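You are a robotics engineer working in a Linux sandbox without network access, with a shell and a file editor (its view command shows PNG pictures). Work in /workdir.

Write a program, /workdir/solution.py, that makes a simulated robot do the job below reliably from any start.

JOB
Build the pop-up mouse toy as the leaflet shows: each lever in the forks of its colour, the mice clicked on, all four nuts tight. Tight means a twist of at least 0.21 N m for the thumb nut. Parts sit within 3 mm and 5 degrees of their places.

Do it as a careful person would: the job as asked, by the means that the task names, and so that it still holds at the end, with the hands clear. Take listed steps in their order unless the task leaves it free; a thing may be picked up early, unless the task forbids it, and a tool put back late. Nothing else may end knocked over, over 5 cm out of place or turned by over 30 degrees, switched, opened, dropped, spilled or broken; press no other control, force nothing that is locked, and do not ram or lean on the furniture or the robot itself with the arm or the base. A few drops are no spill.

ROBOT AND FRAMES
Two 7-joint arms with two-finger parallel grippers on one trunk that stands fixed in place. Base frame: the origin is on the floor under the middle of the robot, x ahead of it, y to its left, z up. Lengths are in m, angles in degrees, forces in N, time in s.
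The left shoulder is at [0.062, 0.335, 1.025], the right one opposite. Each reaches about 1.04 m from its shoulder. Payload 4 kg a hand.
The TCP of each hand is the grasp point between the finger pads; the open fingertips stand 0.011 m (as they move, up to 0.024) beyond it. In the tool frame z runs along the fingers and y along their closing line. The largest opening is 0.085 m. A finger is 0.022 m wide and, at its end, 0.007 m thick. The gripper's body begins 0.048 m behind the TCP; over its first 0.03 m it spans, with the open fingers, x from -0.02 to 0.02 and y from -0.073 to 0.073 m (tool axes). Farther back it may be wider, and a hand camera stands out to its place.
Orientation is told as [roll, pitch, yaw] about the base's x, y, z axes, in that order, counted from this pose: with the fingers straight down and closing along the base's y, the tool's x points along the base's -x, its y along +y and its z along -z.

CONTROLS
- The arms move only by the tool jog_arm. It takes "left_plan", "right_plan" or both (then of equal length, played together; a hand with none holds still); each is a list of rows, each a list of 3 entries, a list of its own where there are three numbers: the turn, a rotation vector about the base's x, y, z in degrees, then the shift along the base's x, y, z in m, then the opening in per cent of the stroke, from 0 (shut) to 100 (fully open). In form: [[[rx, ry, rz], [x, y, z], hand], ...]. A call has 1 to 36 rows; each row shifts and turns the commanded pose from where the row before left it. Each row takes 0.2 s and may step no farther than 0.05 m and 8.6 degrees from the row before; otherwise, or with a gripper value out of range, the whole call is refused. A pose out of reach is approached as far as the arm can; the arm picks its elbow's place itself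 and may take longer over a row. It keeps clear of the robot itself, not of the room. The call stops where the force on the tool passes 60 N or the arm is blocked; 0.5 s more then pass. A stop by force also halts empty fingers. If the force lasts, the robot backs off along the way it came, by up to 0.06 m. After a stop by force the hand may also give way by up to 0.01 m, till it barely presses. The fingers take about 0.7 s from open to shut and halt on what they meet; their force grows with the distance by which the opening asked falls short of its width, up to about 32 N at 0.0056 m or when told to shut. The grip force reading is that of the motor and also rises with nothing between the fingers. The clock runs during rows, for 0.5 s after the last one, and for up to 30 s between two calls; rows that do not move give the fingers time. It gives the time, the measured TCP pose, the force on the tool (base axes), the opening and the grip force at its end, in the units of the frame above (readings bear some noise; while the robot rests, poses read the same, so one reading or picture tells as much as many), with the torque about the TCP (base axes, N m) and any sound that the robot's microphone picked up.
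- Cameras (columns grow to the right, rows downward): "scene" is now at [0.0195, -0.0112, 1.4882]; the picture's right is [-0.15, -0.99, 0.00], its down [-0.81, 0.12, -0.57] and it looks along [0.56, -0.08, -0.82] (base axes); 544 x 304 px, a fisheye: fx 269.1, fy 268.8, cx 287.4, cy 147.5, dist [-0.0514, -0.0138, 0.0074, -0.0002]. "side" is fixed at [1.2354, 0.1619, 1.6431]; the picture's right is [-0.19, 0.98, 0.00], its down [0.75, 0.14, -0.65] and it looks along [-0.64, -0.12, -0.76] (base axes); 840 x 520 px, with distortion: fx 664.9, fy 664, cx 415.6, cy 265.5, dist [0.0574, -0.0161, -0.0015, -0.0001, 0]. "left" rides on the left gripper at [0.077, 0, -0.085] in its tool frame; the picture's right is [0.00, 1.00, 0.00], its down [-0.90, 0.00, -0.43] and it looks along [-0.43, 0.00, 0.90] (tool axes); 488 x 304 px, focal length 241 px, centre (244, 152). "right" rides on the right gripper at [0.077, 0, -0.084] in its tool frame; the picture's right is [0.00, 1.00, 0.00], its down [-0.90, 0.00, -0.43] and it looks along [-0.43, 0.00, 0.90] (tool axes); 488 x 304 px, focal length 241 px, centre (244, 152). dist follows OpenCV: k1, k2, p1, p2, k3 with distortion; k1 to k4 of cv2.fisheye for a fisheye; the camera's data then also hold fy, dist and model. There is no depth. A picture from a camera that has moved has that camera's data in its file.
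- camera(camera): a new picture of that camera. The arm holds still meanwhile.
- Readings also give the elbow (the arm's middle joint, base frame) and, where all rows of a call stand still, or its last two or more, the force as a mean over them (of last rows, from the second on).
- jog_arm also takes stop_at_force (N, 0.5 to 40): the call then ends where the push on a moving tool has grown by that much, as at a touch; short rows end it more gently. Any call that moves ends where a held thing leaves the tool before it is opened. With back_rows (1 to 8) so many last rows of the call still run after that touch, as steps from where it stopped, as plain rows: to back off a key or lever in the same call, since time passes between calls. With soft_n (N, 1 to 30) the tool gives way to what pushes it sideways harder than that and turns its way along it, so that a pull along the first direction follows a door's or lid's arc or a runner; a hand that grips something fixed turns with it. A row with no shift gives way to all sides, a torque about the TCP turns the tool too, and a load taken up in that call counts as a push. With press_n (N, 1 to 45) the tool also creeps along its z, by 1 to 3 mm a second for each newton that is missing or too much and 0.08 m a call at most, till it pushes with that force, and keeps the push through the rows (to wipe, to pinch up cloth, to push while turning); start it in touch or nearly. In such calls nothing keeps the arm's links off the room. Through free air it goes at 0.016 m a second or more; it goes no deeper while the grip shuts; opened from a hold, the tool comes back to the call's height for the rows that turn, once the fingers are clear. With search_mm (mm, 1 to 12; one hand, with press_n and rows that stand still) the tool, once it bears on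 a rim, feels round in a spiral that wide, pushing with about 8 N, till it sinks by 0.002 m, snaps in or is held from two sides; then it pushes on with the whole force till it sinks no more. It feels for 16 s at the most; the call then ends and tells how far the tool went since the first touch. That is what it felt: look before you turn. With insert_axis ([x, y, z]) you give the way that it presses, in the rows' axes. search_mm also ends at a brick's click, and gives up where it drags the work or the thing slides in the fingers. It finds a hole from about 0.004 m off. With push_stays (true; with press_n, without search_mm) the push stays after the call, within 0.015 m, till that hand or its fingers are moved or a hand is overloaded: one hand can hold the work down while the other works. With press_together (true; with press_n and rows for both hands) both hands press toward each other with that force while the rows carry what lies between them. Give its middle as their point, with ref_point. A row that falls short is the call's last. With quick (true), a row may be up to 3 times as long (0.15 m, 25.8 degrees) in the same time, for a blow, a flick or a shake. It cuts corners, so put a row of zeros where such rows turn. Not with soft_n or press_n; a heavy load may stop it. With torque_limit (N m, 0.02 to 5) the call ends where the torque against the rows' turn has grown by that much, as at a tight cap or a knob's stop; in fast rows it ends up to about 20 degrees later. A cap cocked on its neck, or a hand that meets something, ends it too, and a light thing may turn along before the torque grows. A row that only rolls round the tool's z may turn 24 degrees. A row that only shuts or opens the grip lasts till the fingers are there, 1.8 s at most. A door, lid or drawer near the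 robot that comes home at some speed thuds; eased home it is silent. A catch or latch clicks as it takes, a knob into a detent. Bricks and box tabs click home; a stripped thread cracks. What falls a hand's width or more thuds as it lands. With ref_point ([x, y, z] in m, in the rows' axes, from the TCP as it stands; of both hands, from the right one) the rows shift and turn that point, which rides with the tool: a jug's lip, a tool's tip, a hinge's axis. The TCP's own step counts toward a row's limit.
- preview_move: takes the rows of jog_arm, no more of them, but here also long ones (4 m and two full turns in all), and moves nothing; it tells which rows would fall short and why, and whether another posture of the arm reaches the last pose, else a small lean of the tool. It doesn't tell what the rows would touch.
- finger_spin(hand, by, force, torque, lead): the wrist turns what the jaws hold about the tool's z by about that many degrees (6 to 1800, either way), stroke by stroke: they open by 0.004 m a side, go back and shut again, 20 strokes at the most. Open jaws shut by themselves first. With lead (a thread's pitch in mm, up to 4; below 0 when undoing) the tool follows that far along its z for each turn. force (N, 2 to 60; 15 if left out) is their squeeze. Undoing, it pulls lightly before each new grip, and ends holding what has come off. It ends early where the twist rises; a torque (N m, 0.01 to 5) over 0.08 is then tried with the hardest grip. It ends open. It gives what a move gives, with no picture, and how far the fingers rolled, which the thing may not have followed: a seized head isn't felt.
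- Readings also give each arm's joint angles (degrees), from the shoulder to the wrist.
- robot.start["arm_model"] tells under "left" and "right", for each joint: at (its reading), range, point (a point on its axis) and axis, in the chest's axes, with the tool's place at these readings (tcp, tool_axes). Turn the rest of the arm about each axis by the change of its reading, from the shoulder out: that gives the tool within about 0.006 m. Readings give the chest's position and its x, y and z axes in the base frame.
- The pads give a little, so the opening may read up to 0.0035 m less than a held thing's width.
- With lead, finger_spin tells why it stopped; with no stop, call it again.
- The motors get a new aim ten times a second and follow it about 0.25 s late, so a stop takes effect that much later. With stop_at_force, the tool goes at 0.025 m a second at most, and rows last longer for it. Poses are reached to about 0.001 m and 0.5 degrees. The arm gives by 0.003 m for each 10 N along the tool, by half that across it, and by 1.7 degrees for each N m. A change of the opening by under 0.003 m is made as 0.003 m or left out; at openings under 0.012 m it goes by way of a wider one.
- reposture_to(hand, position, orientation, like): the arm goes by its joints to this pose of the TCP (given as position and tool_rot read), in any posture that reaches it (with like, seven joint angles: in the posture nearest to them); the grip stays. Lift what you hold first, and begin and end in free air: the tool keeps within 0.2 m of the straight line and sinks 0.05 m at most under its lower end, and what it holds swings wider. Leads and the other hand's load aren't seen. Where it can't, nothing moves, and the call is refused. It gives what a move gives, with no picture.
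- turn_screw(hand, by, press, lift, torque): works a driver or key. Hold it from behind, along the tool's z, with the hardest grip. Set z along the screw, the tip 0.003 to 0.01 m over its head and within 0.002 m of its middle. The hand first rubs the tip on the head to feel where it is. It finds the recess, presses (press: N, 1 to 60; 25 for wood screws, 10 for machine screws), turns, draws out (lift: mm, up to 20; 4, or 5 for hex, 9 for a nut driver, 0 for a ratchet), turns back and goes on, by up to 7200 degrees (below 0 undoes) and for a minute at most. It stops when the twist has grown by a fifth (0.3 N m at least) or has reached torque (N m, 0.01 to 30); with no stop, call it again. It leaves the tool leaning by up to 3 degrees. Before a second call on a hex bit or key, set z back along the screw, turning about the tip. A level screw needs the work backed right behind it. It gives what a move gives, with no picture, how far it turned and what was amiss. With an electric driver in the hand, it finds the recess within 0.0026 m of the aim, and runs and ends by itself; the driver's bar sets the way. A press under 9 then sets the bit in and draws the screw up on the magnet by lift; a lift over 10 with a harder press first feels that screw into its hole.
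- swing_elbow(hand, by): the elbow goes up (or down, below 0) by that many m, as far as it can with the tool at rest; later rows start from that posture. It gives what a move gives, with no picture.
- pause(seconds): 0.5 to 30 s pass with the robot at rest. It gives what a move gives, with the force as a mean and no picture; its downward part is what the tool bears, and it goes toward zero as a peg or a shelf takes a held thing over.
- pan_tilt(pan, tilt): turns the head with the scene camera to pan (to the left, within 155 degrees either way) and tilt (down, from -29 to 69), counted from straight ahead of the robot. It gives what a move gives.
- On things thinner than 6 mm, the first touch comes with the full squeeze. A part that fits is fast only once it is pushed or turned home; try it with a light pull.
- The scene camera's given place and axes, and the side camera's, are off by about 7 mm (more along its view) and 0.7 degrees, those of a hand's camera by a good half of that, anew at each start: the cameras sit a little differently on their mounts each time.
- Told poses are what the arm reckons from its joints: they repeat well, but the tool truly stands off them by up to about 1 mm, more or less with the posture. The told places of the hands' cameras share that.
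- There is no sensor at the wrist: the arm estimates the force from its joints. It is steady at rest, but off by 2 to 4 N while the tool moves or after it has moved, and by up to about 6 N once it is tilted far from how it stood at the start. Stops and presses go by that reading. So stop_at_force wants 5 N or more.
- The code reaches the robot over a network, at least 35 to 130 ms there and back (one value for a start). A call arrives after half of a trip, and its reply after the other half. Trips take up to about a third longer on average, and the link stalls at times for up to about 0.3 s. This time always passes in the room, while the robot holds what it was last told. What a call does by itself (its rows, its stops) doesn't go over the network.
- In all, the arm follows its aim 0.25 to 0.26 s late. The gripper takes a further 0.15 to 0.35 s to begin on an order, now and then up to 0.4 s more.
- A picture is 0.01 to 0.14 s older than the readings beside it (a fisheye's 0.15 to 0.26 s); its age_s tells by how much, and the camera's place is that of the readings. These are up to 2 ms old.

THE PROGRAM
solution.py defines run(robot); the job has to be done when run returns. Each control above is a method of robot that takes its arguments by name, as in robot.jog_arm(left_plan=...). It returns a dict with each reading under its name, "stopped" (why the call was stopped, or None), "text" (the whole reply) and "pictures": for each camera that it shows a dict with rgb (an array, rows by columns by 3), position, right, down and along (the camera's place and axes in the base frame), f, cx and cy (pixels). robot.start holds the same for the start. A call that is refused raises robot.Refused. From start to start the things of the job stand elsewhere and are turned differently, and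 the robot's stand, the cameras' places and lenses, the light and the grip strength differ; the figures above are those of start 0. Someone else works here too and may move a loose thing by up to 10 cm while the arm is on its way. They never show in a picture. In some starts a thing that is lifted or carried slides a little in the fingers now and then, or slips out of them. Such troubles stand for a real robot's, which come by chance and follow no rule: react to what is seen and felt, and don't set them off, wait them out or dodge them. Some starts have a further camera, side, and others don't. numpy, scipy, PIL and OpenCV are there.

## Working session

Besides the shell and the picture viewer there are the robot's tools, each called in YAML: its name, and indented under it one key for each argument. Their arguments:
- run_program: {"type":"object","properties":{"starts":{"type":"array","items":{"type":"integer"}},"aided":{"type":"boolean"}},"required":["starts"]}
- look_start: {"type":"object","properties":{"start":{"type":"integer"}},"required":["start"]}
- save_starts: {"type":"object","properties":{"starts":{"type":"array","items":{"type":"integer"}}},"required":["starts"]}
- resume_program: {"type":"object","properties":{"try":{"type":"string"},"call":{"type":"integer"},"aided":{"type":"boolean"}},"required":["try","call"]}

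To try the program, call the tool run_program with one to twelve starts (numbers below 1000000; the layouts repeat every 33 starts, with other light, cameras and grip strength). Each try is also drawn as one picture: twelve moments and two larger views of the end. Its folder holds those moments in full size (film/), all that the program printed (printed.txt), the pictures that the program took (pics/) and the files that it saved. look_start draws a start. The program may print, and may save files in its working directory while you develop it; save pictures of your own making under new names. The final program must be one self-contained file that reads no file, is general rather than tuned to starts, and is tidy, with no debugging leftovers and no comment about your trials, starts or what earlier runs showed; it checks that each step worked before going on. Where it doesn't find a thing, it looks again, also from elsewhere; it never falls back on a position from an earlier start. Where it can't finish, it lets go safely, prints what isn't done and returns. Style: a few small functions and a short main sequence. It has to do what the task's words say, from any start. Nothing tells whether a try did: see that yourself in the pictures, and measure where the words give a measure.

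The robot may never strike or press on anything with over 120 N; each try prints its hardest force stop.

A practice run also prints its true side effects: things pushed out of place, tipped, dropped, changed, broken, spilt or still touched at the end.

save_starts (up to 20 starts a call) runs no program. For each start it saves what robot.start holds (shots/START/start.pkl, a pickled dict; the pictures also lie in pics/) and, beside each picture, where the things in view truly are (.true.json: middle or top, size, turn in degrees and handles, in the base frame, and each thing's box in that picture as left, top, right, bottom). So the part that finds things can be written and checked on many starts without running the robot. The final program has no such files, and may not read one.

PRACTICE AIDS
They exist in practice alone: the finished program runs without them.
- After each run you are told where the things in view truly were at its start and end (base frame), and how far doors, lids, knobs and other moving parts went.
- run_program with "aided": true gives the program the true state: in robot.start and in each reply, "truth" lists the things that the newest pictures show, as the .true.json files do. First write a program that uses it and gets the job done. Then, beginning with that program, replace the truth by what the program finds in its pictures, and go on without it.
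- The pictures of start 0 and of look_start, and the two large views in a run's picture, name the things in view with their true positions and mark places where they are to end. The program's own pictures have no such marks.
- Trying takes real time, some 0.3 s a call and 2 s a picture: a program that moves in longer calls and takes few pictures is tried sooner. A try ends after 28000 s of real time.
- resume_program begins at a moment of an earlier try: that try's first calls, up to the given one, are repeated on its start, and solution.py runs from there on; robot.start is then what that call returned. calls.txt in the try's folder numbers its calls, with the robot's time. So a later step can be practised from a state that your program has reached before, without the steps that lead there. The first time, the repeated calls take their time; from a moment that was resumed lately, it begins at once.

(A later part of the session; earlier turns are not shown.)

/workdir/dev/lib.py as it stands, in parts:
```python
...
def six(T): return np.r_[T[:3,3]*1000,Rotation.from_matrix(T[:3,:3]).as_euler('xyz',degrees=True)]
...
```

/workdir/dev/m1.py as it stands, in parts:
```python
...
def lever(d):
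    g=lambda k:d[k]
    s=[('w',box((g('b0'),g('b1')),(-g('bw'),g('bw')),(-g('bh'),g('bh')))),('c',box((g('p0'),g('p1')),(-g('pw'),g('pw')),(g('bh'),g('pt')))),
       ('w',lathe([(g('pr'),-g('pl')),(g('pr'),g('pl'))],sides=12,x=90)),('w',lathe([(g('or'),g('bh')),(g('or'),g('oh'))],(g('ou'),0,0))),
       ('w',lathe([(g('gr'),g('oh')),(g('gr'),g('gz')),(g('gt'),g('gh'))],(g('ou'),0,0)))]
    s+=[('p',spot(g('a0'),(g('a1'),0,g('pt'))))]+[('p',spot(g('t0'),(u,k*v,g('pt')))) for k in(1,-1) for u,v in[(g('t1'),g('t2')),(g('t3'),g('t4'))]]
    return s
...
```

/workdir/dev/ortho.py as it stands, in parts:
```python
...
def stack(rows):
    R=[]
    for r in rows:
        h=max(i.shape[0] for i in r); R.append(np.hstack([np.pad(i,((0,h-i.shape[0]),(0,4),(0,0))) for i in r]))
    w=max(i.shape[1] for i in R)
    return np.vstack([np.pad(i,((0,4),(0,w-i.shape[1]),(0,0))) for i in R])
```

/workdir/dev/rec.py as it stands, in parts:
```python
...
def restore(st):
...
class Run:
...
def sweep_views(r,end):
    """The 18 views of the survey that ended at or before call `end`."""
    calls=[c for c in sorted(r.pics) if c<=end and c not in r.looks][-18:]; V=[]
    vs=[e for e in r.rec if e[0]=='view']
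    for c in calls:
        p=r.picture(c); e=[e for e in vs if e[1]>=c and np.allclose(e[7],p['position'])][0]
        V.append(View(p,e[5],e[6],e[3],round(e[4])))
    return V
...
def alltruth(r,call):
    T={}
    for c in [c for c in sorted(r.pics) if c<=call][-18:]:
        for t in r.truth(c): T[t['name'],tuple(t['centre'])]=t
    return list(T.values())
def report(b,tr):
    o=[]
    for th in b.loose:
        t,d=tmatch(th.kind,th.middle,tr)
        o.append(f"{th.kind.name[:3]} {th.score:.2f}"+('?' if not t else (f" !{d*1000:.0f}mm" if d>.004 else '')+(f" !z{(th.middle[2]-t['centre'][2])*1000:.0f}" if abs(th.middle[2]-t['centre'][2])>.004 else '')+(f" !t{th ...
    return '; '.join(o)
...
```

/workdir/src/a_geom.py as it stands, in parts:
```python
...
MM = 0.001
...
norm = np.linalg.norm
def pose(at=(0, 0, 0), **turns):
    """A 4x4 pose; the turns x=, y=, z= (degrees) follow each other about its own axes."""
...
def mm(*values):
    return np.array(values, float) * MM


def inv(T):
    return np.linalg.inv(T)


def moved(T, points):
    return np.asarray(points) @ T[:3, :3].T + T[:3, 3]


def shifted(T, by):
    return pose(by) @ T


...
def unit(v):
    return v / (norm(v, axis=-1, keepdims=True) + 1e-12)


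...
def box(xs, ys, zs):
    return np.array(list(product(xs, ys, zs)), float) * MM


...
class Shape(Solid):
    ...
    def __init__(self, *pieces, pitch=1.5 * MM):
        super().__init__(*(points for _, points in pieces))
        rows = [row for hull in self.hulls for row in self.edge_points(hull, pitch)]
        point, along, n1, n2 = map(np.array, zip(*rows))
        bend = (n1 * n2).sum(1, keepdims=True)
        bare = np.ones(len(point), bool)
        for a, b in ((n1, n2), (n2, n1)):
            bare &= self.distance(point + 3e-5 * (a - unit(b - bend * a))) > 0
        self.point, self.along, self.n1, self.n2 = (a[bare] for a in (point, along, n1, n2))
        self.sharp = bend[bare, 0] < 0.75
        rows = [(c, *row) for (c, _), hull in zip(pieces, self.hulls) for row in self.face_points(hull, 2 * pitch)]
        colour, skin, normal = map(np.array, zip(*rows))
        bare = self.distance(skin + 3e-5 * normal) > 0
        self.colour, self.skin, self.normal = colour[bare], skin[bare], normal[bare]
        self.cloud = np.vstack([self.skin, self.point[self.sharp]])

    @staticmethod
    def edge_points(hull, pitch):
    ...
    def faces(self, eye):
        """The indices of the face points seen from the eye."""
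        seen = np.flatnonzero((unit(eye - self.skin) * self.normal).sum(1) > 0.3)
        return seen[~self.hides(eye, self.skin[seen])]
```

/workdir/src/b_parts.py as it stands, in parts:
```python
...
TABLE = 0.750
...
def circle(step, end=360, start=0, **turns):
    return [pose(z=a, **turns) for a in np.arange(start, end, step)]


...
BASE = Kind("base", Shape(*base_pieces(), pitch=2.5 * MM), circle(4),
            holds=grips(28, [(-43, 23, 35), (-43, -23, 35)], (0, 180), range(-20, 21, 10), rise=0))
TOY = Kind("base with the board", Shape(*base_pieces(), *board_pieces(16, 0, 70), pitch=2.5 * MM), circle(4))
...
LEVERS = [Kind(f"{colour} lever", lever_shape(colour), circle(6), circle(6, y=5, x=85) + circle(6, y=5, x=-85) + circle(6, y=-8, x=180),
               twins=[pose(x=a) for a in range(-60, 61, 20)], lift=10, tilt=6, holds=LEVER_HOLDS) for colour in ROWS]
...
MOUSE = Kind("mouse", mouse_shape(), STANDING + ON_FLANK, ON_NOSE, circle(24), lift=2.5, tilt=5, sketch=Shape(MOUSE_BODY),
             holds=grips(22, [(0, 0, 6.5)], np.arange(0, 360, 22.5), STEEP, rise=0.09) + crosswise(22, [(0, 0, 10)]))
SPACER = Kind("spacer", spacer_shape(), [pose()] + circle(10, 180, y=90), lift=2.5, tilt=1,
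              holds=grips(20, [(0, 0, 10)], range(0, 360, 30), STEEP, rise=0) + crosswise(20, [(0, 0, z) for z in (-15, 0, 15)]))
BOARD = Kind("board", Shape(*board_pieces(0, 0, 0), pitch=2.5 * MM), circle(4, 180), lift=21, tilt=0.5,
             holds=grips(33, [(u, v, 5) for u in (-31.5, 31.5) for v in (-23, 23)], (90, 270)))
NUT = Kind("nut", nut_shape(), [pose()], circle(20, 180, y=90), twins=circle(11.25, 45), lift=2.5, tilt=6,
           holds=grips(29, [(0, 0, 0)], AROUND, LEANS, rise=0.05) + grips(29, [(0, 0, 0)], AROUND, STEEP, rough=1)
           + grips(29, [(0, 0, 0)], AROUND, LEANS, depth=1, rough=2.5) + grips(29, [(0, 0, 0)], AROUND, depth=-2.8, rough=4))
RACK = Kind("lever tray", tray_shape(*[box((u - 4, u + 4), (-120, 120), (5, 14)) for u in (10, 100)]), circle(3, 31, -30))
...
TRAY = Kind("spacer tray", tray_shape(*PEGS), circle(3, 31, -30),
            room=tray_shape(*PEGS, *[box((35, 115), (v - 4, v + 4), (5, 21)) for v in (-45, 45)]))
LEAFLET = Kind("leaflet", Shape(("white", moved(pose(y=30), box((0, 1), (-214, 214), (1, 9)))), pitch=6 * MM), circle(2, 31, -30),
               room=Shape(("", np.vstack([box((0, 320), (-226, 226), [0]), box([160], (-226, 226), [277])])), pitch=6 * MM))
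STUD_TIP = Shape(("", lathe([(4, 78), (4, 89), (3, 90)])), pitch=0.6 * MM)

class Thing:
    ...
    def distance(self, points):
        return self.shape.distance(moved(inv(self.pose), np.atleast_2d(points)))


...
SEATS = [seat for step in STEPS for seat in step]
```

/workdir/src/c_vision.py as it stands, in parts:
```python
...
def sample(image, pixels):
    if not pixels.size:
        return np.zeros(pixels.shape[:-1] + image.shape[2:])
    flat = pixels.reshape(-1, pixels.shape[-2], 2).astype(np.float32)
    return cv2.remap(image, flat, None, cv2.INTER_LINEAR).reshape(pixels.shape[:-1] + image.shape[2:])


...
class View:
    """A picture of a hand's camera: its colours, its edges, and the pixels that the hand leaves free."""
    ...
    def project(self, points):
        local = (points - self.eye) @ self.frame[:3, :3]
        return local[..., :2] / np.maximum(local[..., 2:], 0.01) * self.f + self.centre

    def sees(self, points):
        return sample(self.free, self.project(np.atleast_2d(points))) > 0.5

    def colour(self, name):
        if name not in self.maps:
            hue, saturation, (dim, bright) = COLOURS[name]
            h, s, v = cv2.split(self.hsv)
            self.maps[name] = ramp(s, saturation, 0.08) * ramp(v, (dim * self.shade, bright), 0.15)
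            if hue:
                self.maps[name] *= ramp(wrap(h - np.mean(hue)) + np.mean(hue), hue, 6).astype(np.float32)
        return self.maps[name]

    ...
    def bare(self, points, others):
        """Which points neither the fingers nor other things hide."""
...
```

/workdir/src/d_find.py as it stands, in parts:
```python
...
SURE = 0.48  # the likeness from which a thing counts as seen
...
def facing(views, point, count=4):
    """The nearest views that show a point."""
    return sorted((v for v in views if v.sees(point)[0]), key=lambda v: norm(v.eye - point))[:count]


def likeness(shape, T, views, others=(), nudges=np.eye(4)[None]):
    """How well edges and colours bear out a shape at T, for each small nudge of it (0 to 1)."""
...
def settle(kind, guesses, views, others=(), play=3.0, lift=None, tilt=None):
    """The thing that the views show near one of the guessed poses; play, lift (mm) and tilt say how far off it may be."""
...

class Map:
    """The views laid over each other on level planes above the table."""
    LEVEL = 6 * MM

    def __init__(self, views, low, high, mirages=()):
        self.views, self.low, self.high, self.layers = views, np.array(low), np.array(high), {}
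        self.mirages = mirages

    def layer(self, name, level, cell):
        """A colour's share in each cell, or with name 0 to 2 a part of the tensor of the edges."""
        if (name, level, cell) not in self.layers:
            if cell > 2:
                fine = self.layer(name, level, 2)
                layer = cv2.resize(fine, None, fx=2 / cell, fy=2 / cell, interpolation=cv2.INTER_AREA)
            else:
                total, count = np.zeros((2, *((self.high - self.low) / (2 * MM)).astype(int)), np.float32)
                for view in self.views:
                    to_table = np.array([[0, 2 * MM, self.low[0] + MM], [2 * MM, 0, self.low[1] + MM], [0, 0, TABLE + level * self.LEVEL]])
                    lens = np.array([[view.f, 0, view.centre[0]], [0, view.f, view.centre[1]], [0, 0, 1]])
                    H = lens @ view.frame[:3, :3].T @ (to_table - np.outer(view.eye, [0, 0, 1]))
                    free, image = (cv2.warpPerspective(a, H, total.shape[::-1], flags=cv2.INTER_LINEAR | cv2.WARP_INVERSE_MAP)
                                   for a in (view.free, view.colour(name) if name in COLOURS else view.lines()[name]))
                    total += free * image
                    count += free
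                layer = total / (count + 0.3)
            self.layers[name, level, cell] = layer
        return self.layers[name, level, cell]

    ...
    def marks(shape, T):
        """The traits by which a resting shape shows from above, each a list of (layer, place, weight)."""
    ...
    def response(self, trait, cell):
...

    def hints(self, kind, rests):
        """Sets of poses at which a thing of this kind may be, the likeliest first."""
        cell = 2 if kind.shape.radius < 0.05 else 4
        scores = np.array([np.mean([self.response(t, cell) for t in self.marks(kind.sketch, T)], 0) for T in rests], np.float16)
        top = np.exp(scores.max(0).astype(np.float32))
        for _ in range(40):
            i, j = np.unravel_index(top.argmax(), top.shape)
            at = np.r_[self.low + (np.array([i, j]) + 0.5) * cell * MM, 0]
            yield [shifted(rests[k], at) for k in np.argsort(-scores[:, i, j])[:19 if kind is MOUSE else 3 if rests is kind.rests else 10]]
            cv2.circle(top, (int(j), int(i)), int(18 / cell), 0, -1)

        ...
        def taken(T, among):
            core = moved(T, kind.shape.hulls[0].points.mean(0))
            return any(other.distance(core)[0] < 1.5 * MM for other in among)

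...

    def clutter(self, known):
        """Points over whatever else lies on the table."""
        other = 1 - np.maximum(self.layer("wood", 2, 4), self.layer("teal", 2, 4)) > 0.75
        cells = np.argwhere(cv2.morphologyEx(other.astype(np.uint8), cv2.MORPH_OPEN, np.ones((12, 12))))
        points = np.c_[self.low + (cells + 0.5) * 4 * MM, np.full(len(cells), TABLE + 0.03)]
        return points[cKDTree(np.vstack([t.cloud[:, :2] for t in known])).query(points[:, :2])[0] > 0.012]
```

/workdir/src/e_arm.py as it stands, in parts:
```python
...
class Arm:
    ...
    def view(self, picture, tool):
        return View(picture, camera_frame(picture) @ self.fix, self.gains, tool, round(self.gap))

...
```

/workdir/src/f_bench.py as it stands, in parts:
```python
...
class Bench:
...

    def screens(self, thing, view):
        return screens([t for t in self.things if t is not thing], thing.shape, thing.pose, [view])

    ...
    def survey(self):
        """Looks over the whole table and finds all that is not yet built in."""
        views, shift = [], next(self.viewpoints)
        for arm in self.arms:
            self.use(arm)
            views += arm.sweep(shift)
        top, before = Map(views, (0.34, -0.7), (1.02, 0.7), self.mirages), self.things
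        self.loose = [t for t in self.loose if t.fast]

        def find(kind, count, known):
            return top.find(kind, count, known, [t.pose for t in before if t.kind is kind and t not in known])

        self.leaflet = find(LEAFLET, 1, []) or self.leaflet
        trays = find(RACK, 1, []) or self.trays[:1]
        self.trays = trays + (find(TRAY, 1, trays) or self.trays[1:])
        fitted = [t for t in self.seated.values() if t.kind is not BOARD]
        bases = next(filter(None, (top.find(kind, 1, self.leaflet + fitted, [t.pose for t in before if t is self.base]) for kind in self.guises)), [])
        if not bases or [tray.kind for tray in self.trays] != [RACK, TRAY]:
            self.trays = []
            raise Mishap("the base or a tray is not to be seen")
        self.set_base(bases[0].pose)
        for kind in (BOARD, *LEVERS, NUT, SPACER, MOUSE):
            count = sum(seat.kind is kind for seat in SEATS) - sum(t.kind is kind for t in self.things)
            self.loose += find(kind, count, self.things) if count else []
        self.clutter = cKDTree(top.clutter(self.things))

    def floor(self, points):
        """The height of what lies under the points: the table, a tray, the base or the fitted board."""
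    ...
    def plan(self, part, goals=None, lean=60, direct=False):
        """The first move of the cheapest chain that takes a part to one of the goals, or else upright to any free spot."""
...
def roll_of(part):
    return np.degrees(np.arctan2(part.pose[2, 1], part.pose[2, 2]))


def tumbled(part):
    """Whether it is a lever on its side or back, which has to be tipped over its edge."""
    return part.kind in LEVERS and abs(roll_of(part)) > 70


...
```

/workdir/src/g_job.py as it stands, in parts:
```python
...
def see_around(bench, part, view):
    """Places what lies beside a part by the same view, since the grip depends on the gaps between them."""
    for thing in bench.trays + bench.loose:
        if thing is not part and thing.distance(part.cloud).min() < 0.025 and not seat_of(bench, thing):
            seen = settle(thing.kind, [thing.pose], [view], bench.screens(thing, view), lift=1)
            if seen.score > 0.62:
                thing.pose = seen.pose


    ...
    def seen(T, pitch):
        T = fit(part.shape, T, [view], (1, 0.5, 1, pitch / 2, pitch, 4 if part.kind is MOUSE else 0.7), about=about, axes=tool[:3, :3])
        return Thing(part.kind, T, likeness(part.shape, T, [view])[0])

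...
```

```bash
cd /workdir && cp -r src /tmp/src_bak_1530 && python - <<'E'
import re
def sub(f,a,b):
    s=open(f).read(); assert s.count(a)==1,(f,a,s.count(a)); open(f,'w').write(s.replace(a,b))
f='src/d_find.py'
sub(f,'''class Map:
    """The views laid over each other on level planes above the table."""
    LEVEL = 6 * MM

    def __init__(self, views, low, high, mirages=()):
        self.views, self.low, self.high, self.layers = views, np.array(low), np.array(high), {}
        self.mirages = mirages
''','''def taken(kind, T, things):
    """Whether one of the things, and more of it than a stud, is in the place of the core of this one."""
    core = moved(T, kind.shape.hulls[0].points.mean(0)) + np.vstack([np.zeros(3), box((-5.3, 5.3), (-5.3, 5.3), [0])])
    return any((thing.distance(core) < 1.5 * MM).sum() > 1 for thing in things)


def distinct(found, known):
    things = []
    for thing in sorted(found, key=lambda thing: -thing.score):
        if thing.score > SURE and not taken(thing.kind, thing.pose, known + things):
            things.append(thing)
    return things


def clear(thing):
    return thing.score > (0.52 if thing.kind is MOUSE else 0.62)


class Map:
    """The views laid over each other on level planes. With the known things blanked out, it serves to find what has fallen."""
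    LEVEL, LOW, HIGH = 6 * MM, np.array([0.34, -0.7]), np.array([1.02, 0.7])

    def __init__(self, views, mirages, known=()):
        self.views, self.mirages, self.fallen, self.layers = views, mirages, bool(known), {}
        self.free = [view.unexplained(known) for view in views]
''')
s=open(f).read()
s=s.replace('self.high - self.low','self.HIGH - self.LOW').replace('self.low','self.LOW')
s=s.replace('for view in self.views:\n                    to_table','for view, mask in zip(self.views, self.free):\n                    to_table').replace('for a in (view.free, view.colour','for a in (mask, view.colour')
a=s.index('    def hints('); b=s.index('    def clutter(')
s=s[:a]+'''    def hints(self, kind):
        """Sets of poses at which a thing of this kind may be, the likeliest first."""
        rests, cell = kind.spills if self.fallen else kind.rests, 2 if kind.shape.radius < 0.05 else 4
        scores = np.array([np.mean([self.response(t, cell) for t in self.marks(kind.sketch, T)], 0) for T in rests], np.float16)
        top = np.exp(scores.max(0).astype(np.float32))
        for _ in range(40):
            i, j = np.unravel_index(top.argmax(), top.shape)
            at = np.r_[self.LOW + (np.array([i, j]) + 0.5) * cell * MM, 0]
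            yield [shifted(rests[k], at) for k in np.argsort(-scores[:, i, j])[:19 if kind is MOUSE else 10 if self.fallen else 3]]
            cv2.circle(top, (int(j), int(i)), int(18 / cell), 0, -1)

    def examine(self, kind, guesses, known):
        """The thing near the guesses; it scores less where a close look was in vain, and nothing if it is another lever."""
        views = facing(self.views, moved(guesses[0], kind.shape.middle))
        if not views:
            return Thing(kind, guesses[0])
        play = dict(lift=5, tilt=6) if self.fallen else {}
        thing = settle(kind, guesses, views, screens(known, kind.shape, guesses[0], views), **play)
        thing.score -= 0.02 * self.fallen + 0.06 * sum(norm(thing.middle - place) < 0.02 for place in self.mirages)
        if kind in LEVERS and kind is not max(LEVERS, key=lambda other: likeness(other.shape, thing.pose, views)[0]):
            thing.score = 0
        return thing

    def find(self, kind, count, known, found):
        """Up to count things of a kind that are not among the known ones; some may have been found already."""
        sure = list(filter(clear, distinct(found, known)))
        if len(sure) < count:
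            hints = (guesses for guesses in self.hints(kind) if not taken(kind, guesses[0], known + sure))
            spare = 4 if self.fallen else 3 if count > 1 else 1
            found = found + [self.examine(kind, guesses, known) for guesses in islice(hints, count - len(sure) + spare)]
        return distinct(found, known)[:count]

'''+s[b:]
open(f,'w').write(s)
f='src/c_vision.py'
sub(f,'''    def colour(self, name):
        if name not in''','''    def unexplained(self, things):
        """The free pixels, less those that show an edge or a paint of these things."""
        mask = np.ones_like(self.free)
        for thing in things:
            x, y = self.project(moved(thing.pose, thing.kind.shape.features)).round().astype(int).clip(0, np.subtract(mask.shape[::-1], 1)).T
            mask[y, x] = 0
        return self.free * cv2.erode(mask, np.ones((5, 5)))

    def colour(self, name):
        if name not in''')
f='src/a_geom.py'
sub(f,'''        self.cloud = np.vstack([self.skin, self.point[self.sharp]])
''','''        self.cloud = np.vstack([self.skin, self.point[self.sharp]])
        self.features = np.vstack([self.point, self.skin[~np.isin(self.colour, ("wood", "teal", "yellow"))]])
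''')
f='src/f_bench.py'
sub(f,'''        top, before = Map(views, (0.34, -0.7), (1.02, 0.7), self.mirages), self.things
        self.loose = [t for t in self.loose if t.fast]

        def find(kind, count, known):
            return top.find(kind, count, known, [t.pose for t in before if t.kind is kind and t not in known])

        self.leaflet = find(LEAFLET, 1, []) or self.leaflet
        trays = find(RACK, 1, []) or self.trays[:1]
        self.trays = trays + (find(TRAY, 1, trays) or self.trays[1:])
        fitted = [t for t in self.seated.values() if t.kind is not BOARD]
        bases = next(filter(None, (top.find(kind, 1, self.leaflet + fitted, [t.pose for t in before if t is self.base]) for kind in self.guises)), [])
''','''        top, before, doubtful = Map(views, self.mirages), self.things, []
        self.loose = [t for t in self.loose if t.fast]

        def find(kind, count, known):
            earlier = [t.pose for t in before if t.kind is (BASE if kind is TOY else kind) and t not in known]
            return top.find(kind, count, known, [top.examine(kind, [T], known) for T in earlier])

        self.leaflet = find(LEAFLET, 1, []) or self.leaflet
        trays = find(RACK, 1, []) or self.trays[:1]
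        self.trays = trays + (find(TRAY, 1, trays) or self.trays[1:])
        fitted = [t for t in self.seated.values() if t.kind is not BOARD]
        bases = next(filter(None, (find(kind, 1, self.leaflet + fitted) for kind in self.guises)), [])
''')
sub(f,'''        for kind in (BOARD, *LEVERS, NUT, SPACER, MOUSE):
            count = sum(seat.kind is kind for seat in SEATS) - sum(t.kind is kind for t in self.things)
            self.loose += find(kind, count, self.things) if count else []
        self.clutter''','''        for kind in PARTS:
            for thing in find(kind, self.lacking(kind), self.things):
                (self.loose if clear(thing) else doubtful).append(thing)
        rest = Map(views, self.mirages, self.things)
        for kind in PARTS:
            self.loose += rest.find(kind, self.lacking(kind), self.things, [t for t in doubtful if t.kind is kind])
        self.clutter''')
sub(f,'''    def screens(self, thing, view):''','''    def lacking(self, kind):
        return sum(seat.kind is kind for seat in SEATS) - sum(thing.kind is kind for thing in self.things)

    def screens(self, thing, view):''')
sub('src/b_parts.py','''STUD_TIP =''','''PARTS = (BOARD, *LEVERS, NUT, SPACER, MOUSE)
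STUD_TIP =''')
sub('src/g_job.py','''            if seen.score > 0.62:
''','''            if seen.score > 0.62 and thing.distance(seen.cloud).max() < 0.008:
''')
E
cd dev; export OMP_NUM_THREADS=1 OPENBLAS_NUM_THREADS=1; cat > r2.py <<'E'
from rec import *
cv2.setNumThreads(1)
r=Run(sys.argv[1])
for call in map(int,sys.argv[2:]):
  t0=time.process_time(); b=Bench(R) if call<50 else restore(r.states[call][0]); V=sweep_views(r,call)
  b.arms[0].sweep=lambda s:V; b.arms[1].sweep=lambda s:[]; b.use=lambda a:0; b.survey()
  print(call,f'{time.process_time()-t0:.0f}s',report(b,alltruth(r,call)),flush=True)
  for p in b.loose:
    if tumbled(p):
        print(six(p.pose),roll_of(p)); t0=time.time(); m=b.plan(p); print(m.arm.side,m.width,six(m.pick),six(m.put),six(m.target),time.time()-t0)
E
(python r2.py 019_start161 44 266 > /tmp/a.txt 2>&1 &  python r2.py 019_start161 222 310 > /tmp/b.txt 2>&1; wait); cat /tmp/a.txt /tmp/b.txt
```

```text
44 180s boa 0.93; red 0.77; gre 0.78; whi 0.74; nut 0.76; nut 0.73; nut 0.73 !71mm; nut 0.73 !263mm !z5; spa 0.82; spa 0.80; spa 0.79; spa 0.77; mou 0.69 !5mm t99; mou 0.64 t99; mou 0.62 t102; mou 0.58; blu 0.50 !z-11 !t132/57
[ 572.65  107.12  765.96  132.29    9.31 -175.38] 132.29490037463046
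right 10 [547.52 109.36 781.68 167.71  -9.31   4.62] [ 535.   -347.93  798.72 -177.29    0.     -0.  ] [ 557.   -346.99  778.75   87.29    0.    180.  ] 0.49058079719543457
266 86s boa 0.93; whi 0.71; nut 0.82; nut 0.76 !71mm; nut 0.75 !266mm !z6; nut 0.74; spa 0.83; spa 0.82; spa 0.81; spa 0.79; mou 0.65 !5mm t99; mou 0.65; mou 0.64 t101; mou 0.58 !5mm; blu 0.62 t89
[ 487.06 -220.89  767.85  -88.89    5.09   82.68] -88.89324032787869
right 10 [ 489.22 -204.09  787.21 -180.     14.91  -97.32] [533.39 209.84 787.59 132.12  13.72  75.3 ] [548.37 225.   773.18 -43.89   0.   -90.  ] 0.44828295707702637
222 90s boa 0.94; whi 0.73; nut 0.79 !266mm !z5; nut 0.75 !71mm; nut 0.73; nut 0.72; spa 0.83; spa 0.80; spa 0.79; spa 0.78; mou 0.70; mou 0.67 !4mm t100; mou 0.64 t102; mou 0.62; blu 0.52 !105mm !z-5 !t98/91
[ 463.17 -305.17  760.83   98.31  -24.94  -98.01] 98.30893304101073
right 10 [ 455.74 -336.43  798.4   172.44    5.13   84.84] [ 524.48 -429.66  790.89 -141.59  -15.92   47.73] [ 536.14 -384.62  774.22   53.31    0.   -120.  ] 0.7235069274902344
310 104s boa 0.94; whi 0.73; nut 0.74; nut 0.74 !266mm !z6; nut 0.74; nut 0.72 !71mm; spa 0.83; spa 0.80; spa 0.79; spa 0.79; mou 0.68 !5mm t98; mou 0.67; mou 0.62 t102; mou 0.59
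```

```bash
cd /workdir/dev && export OMP_NUM_THREADS=1 OPENBLAS_NUM_THREADS=1 && cat > /tmp/m.py <<'E'
import sys; sys.path.insert(0,'/workdir/dev')
from rec import *
cv2.setNumThreads(1)
r=Run('019_start161'); call=int(sys.argv[1])
V=sweep_views(r,call); b=restore(r.states[call][0]); kind=LEVERS[2]
b.loose=[t for t in b.loose if t.kind is not kind]
tr=pose(mm(487,-221,768),z=82.7,y=5,x=-89) if call>200 else pose(mm(573.3,123.5,762.4),z=-175.7,y=2.4,x=-56.2)
top=Map(V,[],b.things)
th=top.examine(kind,[tr],b.things); print('true',th.score,six(th.pose))
for i,g in enumerate(islice(top.hints(kind),6)):
    t1=time.time()
    th=top.examine(kind,g,b.things)
    print(i,f'{time.time()-t1:.1f} {th.score:.2f}',six(th.pose))
    for T in g[:4]:
        m=moved(T,kind.shape.middle); c=((m[:2]-top.LOW)/.004).astype(int); T0=shifted(T,-np.r_[m[:2],0])
        print('     ',six(T),np.array([np.exp(top.response(t,4)[c[0],c[1]]) for t in top.marks(kind.sketch,T0)]))
T=tr; m=moved(T,kind.shape.middle); c=((m[:2]-top.LOW)/.004).astype(int); T0=shifted(T,-np.r_[m[:2],0])
print('true',[t[0][0] for t in top.marks(kind.sketch,T0)],np.array([np.exp(top.response(t,4)[c[0]-1:c[0]+2,c[1]-1:c[1]+2]).max() for t in top.marks(kind.sketch,T0)]))
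E
(python /tmp/m.py 222 > /tmp/a.txt 2>&1 &  python /tmp/m.py 44 > /tmp/b.txt 2>&1; wait); cat /tmp/a.txt /tmp/b.txt
```

```text
true 0.6549375050932148 [ 487.31 -221.04  769.39  -91.38    5.33   82.66]
0 4.9 0.00 [856.68   6.01 796.45  -0.28   9.47  99.29]
      [851.87   9.2  805.     0.     0.   102.  ] [0.87 0.04 0.69 0.17 0.18]
      [852.78   9.44 805.     0.     0.   108.  ] [0.86 0.04 0.63 0.18 0.17]
      [848.13  26.8  785.     0.     0.   -78.  ] [0.66 0.04 0.64 0.15 0.19]
      [850.94   9.05 805.     0.     0.    96.  ] [0.77 0.04 0.65 0.16 0.14]
1 4.9 0.52 [ 463.17 -305.17  760.83   98.31  -24.94  -98.01]
      [ 452.14 -309.55  798.01  180.     -8.   -126.  ] [0.81 0.26 0.12 0.11]
      [ 451.22 -308.96  798.01  180.     -8.   -120.  ] [0.81 0.17 0.11 0.09]
      [ 452.99 -310.24  798.01  180.     -8.   -132.  ] [0.78 0.19 0.09 0.11]
      [ 452.99 -310.24  782.01  180.     -8.   -132.  ] [0.81 0.17 0.1  0.1 ]
2 2.5 0.00 [856.59  17.71 794.77  33.63  -2.35 -86.79]
      [855.22  10.56 769.     0.     0.   -72.  ] [0.68 0.04 0.66 0.23 0.15]
      [857.06  10.95 785.     0.     0.   -84.  ] [0.53 0.04 0.75 0.19 0.2 ]
      [856.13  -6.8  769.     0.     0.    78.  ] [0.91 0.04 0.7  0.15 0.12]
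      [855.22  10.56 758.     0.     0.   -72.  ] [0.71 0.04 0.57 0.18 0.16]
3 3.1 0.00 [849.83 114.36 787.47  17.21   1.64 -91.9 ]
      [850. 111. 785.   0.   0. -90.] [0.66 0.04 0.59 0.21 0.18]
      [850.94 110.95 785.     0.     0.   -96.  ] [0.66 0.04 0.55 0.2  0.17]
      [847.22 110.56 785.     0.     0.   -72.  ] [0.72 0.04 0.48 0.2  0.16]
      [850. 111. 769.   0.   0. -90.] [0.57 0.04 0.57 0.16 0.18]
4 4.1 0.00 [865.31 -80.3  798.92  26.68  10.36 -92.83]
      [861.06 -81.05 805.     0.     0.   -84.  ] [0.78 0.04 0.6  0.17 0.18]
      [ 863.87  -81.2   805.      0.      0.   -102.  ] [0.82 0.04 0.65 0.14 0.16]
      [859.22 -81.44 805.     0.     0.   -72.  ] [0.68 0.04 0.45 0.2  0.18]
      [860.13 -81.2  805.     0.     0.   -78.  ] [0.74 0.04 0.49 0.18 0.16]
5 2.6 0.36 [ 862.36 -160.31  774.94  -69.84    2.68   72.83]
      [ 855.22 -154.56  785.      0.      0.     72.  ] [0.59 0.06 0.46 0.22 0.15]
      [ 856.13 -154.8   785.      0.      0.     78.  ] [0.39 0.05 0.56 0.22 0.12]
      [ 857.06 -137.05  769.      0.      0.    -84.  ] [0.54 0.04 0.37 0.2  0.14]
      [ 857.06 -154.95  785.      0.      0.     84.  ] [0.28 0.05 0.6  0.21 0.14]
true [np.str_('white'), np.str_('blue'), np.str_('wood'), 0, 0] [0.08 0.53 0.93 0.36 0.04]
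true 0.6246174986081556 [ 570.3   121.54  763.53  -59.97    2.71 -175.95]
0 4.2 0.56 [ 569.85  125.53  760.09  -90.95   -0.21 -175.92]
      [571. 118. 758.   0.   0. 180.] [0.92 0.29 0.21 0.25 0.12]
      [ 572.39  119.09  782.01  180.     -8.   -174.  ] [0.61 0.39 0.14 0.14]
      [570.95 117.06 769.     0.     0.   174.  ] [0.82 0.29 0.16 0.21 0.12]
      [ 570.95  118.94  758.      0.      0.   -174.  ] [0.91 0.26 0.15 0.2  0.12]
1 4.6 0.45 [629.03  70.29 765.82 123.71   7.87 -96.35]
      [625.06  78.95 758.     0.     0.   -84.  ] [0.78 0.32 0.23 0.13 0.18]
      [626.  79. 758.   0.   0. -90.] [0.8  0.26 0.2  0.14 0.19]
      [624.13  78.8  758.     0.     0.   -78.  ] [0.73 0.23 0.19 0.12 0.16]
      [625.06  78.95 769.     0.     0.   -84.  ] [0.84 0.22 0.16 0.12 0.14]
2 6.9 0.41 [ 598.39   67.31  784.71 -173.03    5.44 -116.37]
      [ 598.25   71.54  771.01  180.     -8.   -114.  ] [0.78 0.37 0.11 0.14]
      [ 598.25   71.54  782.01  180.     -8.   -114.  ] [0.78 0.23 0.1  0.15]
      [ 599.22   71.04  771.01  180.     -8.   -120.  ] [0.81 0.24 0.1  0.13]
      [ 597.66   70.22  769.      0.      0.   -114.  ] [0.86 0.25 0.11 0.13 0.16]
3 4.8 0.42 [ 622.3    63.82  779.95 -175.1     7.72  -88.65]
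      [620.91  64.39 782.01 180.    -8.   -84.  ] [0.8  0.3  0.09 0.17]
      [622.    64.44 771.01 180.    -8.   -90.  ] [0.74 0.27 0.1  0.13]
      [620.91  64.39 771.01 180.    -8.   -84.  ] [0.82 0.19 0.11 0.14]
      [622.  63. 758.   0.   0. -90.] [0.79 0.19 0.13 0.13 0.17]
4 4.2 0.40 [ 585.74   82.21  790.45  139.1   -10.68 -144.56]
      [ 584.99   85.76  782.01  180.     -8.   -132.  ] [0.8  0.36 0.11 0.12]
      [ 584.14   86.45  782.01  180.     -8.   -126.  ] [0.8  0.21 0.08 0.15]
      [ 584.99   85.76  771.01  180.     -8.   -132.  ] [0.79 0.19 0.1  0.14]
      [ 585.76   84.99  798.01 -180.     -8.   -138.  ] [0.8  0.27 0.09 0.09]
5 10.5 0.42 [ 631.54   66.81  781.96 -123.27   16.93  -66.74]
      [642.34  82.22 758.     0.     0.   -66.  ] [0.7  0.31 0.21 0.12 0.17]
      [641.5   81.79 758.     0.     0.   -60.  ] [0.72 0.24 0.21 0.12 0.15]
      [641.5   81.79 769.     0.     0.   -60.  ] [0.78 0.22 0.16 0.12 0.15]
      [641.75  83.54 771.01 180.    -8.   -66.  ] [0.73 0.18 0.1  0.16]
true [np.str_('wood'), np.str_('blue'), np.str_('white'), 0, 0] [0.83 0.53 0.25 0.27 0.04]
```

```bash
cd /workdir/dev && export OMP_NUM_THREADS=1 OPENBLAS_NUM_THREADS=1 && cat > syn.py <<'E'
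# composites a fallen part into recorded survey views
from rec import *
import copy
cv2.setNumThreads(1)
def piece_colours(shape):
    return [shape.colour[np.argmin(norm(shape.skin-h.points.mean(0),axis=1)+9*(np.abs((shape.skin@h.equations[:,:3].T+h.equations[:,3]).max(1))>1e-6))] for h in shape.hulls]
def heightfield(b):
    H=np.zeros((400,750),np.float32); g=np.stack(np.meshgrid(np.arange(400)*.002+.3,np.arange(750)*.002-.75,indexing='ij'),-1)
    H[:]=b.floor(np.dstack([g,np.full((400,750),TABLE+.1)]).reshape(-1,3)).reshape(400,750)
    for t in b.things:
        P=np.vstack([moved(t.pose,t.shape.skin),moved(t.pose,t.shape.point)]); i=((P[:,:2]-[.3,-.75])/.002).round().astype(int); ok=(i[:,0]<400)&(i[:,0]>=0)
        np.maximum.at(H,(i[ok,0],i[ok,1]),P[ok,2])
    return cv2.morphologyEx(H,cv2.MORPH_CLOSE,np.ones((3,3)))
def fall(b,kind,rng,H,near=None):
    pts=np.vstack([kind.shape.point,kind.shape.corners]); com=mm(0,0,3) if kind in LEVERS else kind.shape.hulls[0].points.mean(0)*[1,1,.7]
    def rest(Rm,xy):
        P=(pts-com)@Rm.T; i=((P[:,:2]+xy-[.3,-.75])/.002).round().astype(int).clip(0,[399,749]); return (H[i[:,0],i[:,1]]-P[:,2]).max()
    while True:
        xy=rng.uniform([.47,-.42],[.76,.42]) if near is None else near+rng.normal(size=2)*.04
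        Rm=pose(z=rng.uniform(0,360),x=rng.uniform(0,360))[:3,:3] if kind in LEVERS else Rotation.random(random_state=rng).as_matrix(); z=rest(Rm,xy)
        for k in range(2500):
            s=rng.choice([1,.4,.15]); R2=Rotation.from_rotvec(rng.normal(size=3)*4*s*[1,1,.5],degrees=True).as_matrix()@Rm; xy2=xy+rng.normal(size=2)*.0012*s; z2=rest(R2,xy2)
            if z2<z-2e-6: Rm,xy,z=R2,xy2,z2
        T=pose(); T[:3,:3]=Rm; T[:3,3]=np.r_[xy,z]-Rm@com
        if .43<xy[0]<.8 and z<TABLE+.06: return T
def palette(V,b,kind):
    t=[t for t in b.things if t.kind is kind][0]; out={}
    for v in facing(V,t.middle,3):
        k=kind.shape.faces(moved(inv(t.pose),v.eye)); P=moved(t.pose,kind.shape.skin[k]); c=sample(v.rgb,v.project(P))
        for n in set(kind.shape.colour[k]): out.setdefault(n,[]).append(c[(kind.shape.colour[k]==n)&v.sees(P)])
    out={n:np.percentile(np.vstack(c),60,axis=0) for n,c in out.items() if len(np.vstack(c))}; out['']=np.array([35,35,35.]); return out
def paint(v,kind,T,pal,cols,b,rng,gains):
    q=v.project(moved(T,kind.shape.corners)); lo=np.maximum(q.min(0)-14,0).astype(int); hi=np.minimum(q.max(0)+14,[488,304]).astype(int)
    if (hi-lo<6).any(): return v
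    S=3; X,Y=np.meshgrid((np.arange((hi[0]-lo[0])*S)+.5)/S-.5+lo[0],(np.arange((hi[1]-lo[1])*S)+.5)/S-.5+lo[1])
    rays=unit(np.dstack([(X-v.centre[0])/v.f,(Y-v.centre[1])/v.f,np.ones_like(X)]).reshape(-1,3)@v.frame[:3,:3].T); Ti=inv(T); e=moved(Ti,v.eye); r=(rays@Ti[:3,:3].T).astype(np.float32)
    depth=np.full(len(r),9.); col=np.zeros((len(r),3)); L=unit(np.array([.3,.2,1]))
    for h,c in zip(kind.shape.hulls,cols):
        E=np.unique(h.equations.round(7),axis=0); rate=r@E[:,:3].T+1e-9; t=-(E[:,:3]@e+E[:,3])/rate
        en=np.where(rate<0,t,0); k=en.argmax(1); en=en.max(1); hit=(np.where(rate>0,t,9).min(1)>en)&(en<depth)
        n=E[k[hit],:3]@T[:3,:3].T; depth[hit]=en[hit]; col[hit]=pal.get(c,pal[''])*(.58+.42*np.maximum(n@L,0)+.12*np.minimum(n[:,2],0))[:,None]
    hit=depth<9; P=v.eye+rays[hit]*depth[hit,None]; hit[hit]=v.bare(P,screens(b.things,kind.shape,T,[v]))
    small=lambda a:cv2.GaussianBlur(cv2.resize(a.reshape(*X.shape,-1).astype(np.float32),tuple(map(int,hi-lo)),interpolation=cv2.INTER_AREA),(0,0),.45)
    a=small(hit*1.)[...,None]; c=small(col*hit[:,None])
    F=moved(T,kind.shape.cloud); F[:,2]=b.floor(F); sh=np.zeros((304,488),np.float32); i=v.project(F+[-.003,-.002,0]).round().astype(int).clip(0,[487,303]); sh[i[:,1],i[:,0]]=1
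    sh=cv2.GaussianBlur(cv2.dilate(sh,np.ones((3,3))),(0,0),3)*v.free
    rgb=v.rgb*(1-.28*sh[...,None]); rgb[lo[1]:hi[1],lo[0]:hi[0]]=rgb[lo[1]:hi[1],lo[0]:hi[0]]*(1-a)+c+a*rng.normal(size=c.shape)*2.5
    return View(dict(rgb=rgb.clip(0,255),f=v.f,cx=v.centre[0]+.5,cy=v.centre[1]+.5),v.frame,gains,v.tool,85)
RUNS=['019_start161','019_start152','019_start162','019_start137','018_start138','018_start139','018_start140','018_start156']
_C={}
def scene(run):
    if run not in _C:
        r=Run(run); call=min(r.states); V=sweep_views(r,call); b=restore(r.states[call][0]); _C.clear(); _C[run]=V,b,heightfield(b)
    return _C[run]
def case(i,kind=None):
    rng=np.random.default_rng(i); V,b,H=scene(RUNS[i//4%8]); kind=kind or LEVERS[i%4]
    T=fall(b,kind,rng,H); pal=palette(V,b,kind); cols=piece_colours(kind.shape)
    return kind,T,[paint(v,kind,T,pal,cols,b,rng,b.arms[j//9].gains) for j,v in enumerate(V)],b
if __name__=='__main__':
    ims=[]
    for i in map(int,sys.argv[1:]):
        kind,T,V,b=case(i); m=moved(T,kind.shape.middle); print(i,six(T)); v=facing(V,m)[0]; q=v.project(m[None])[0].astype(int)+90
        ims.append(cv2.resize(cv2.copyMakeBorder(v.rgb[...,::-1].astype(np.uint8),90,90,90,90,0)[q[1]-75:q[1]+75,q[0]-75:q[0]+75],None,fx=2.4,fy=2.4,interpolation=cv2.INTER_CUBIC))
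    cv2.imwrite('/tmp/o.png',np.vstack([np.hstack(ims[i:i+4]) for i in range(0,len(ims),4)]))
E
time python syn.py 0 1 2 3 4 5 6 7 8 9 10 11
```

```text
0 [ 651.87 -193.66  755.04   -0.29   -0.01   -4.18]
1 [613.31 379.05 764.97 -13.94  -3.27  45.2 ]
2 [ 549.52 -165.04  764.63   41.85   -6.44  -73.1 ]
3 [ 494.21 -215.13  777.79  173.64   -3.81  -77.65]
4 [759.04   4.67 777.96  50.3   14.77   3.28]
5 [ 691.86  253.37  770.2    90.7     3.36 -174.77]
6 [ 629.01 -129.91  773.09  177.33   -3.54  126.98]
7 [ 642.21  338.61  782.72 -179.93    0.24 -110.54]
8 [549.8  397.3  763.68 -87.32   5.36  98.02]
9 [ 726.07 -179.59  755.01    0.04    0.01 -178.66]
10 [ 736.96 -248.92  783.83   90.1    -0.36  -49.14]
11 [ 505.94   -1.51  755.01    0.01    0.01 -146.56]
real	1m19.008s
user	1m0.537s
sys	0m8.623s
```

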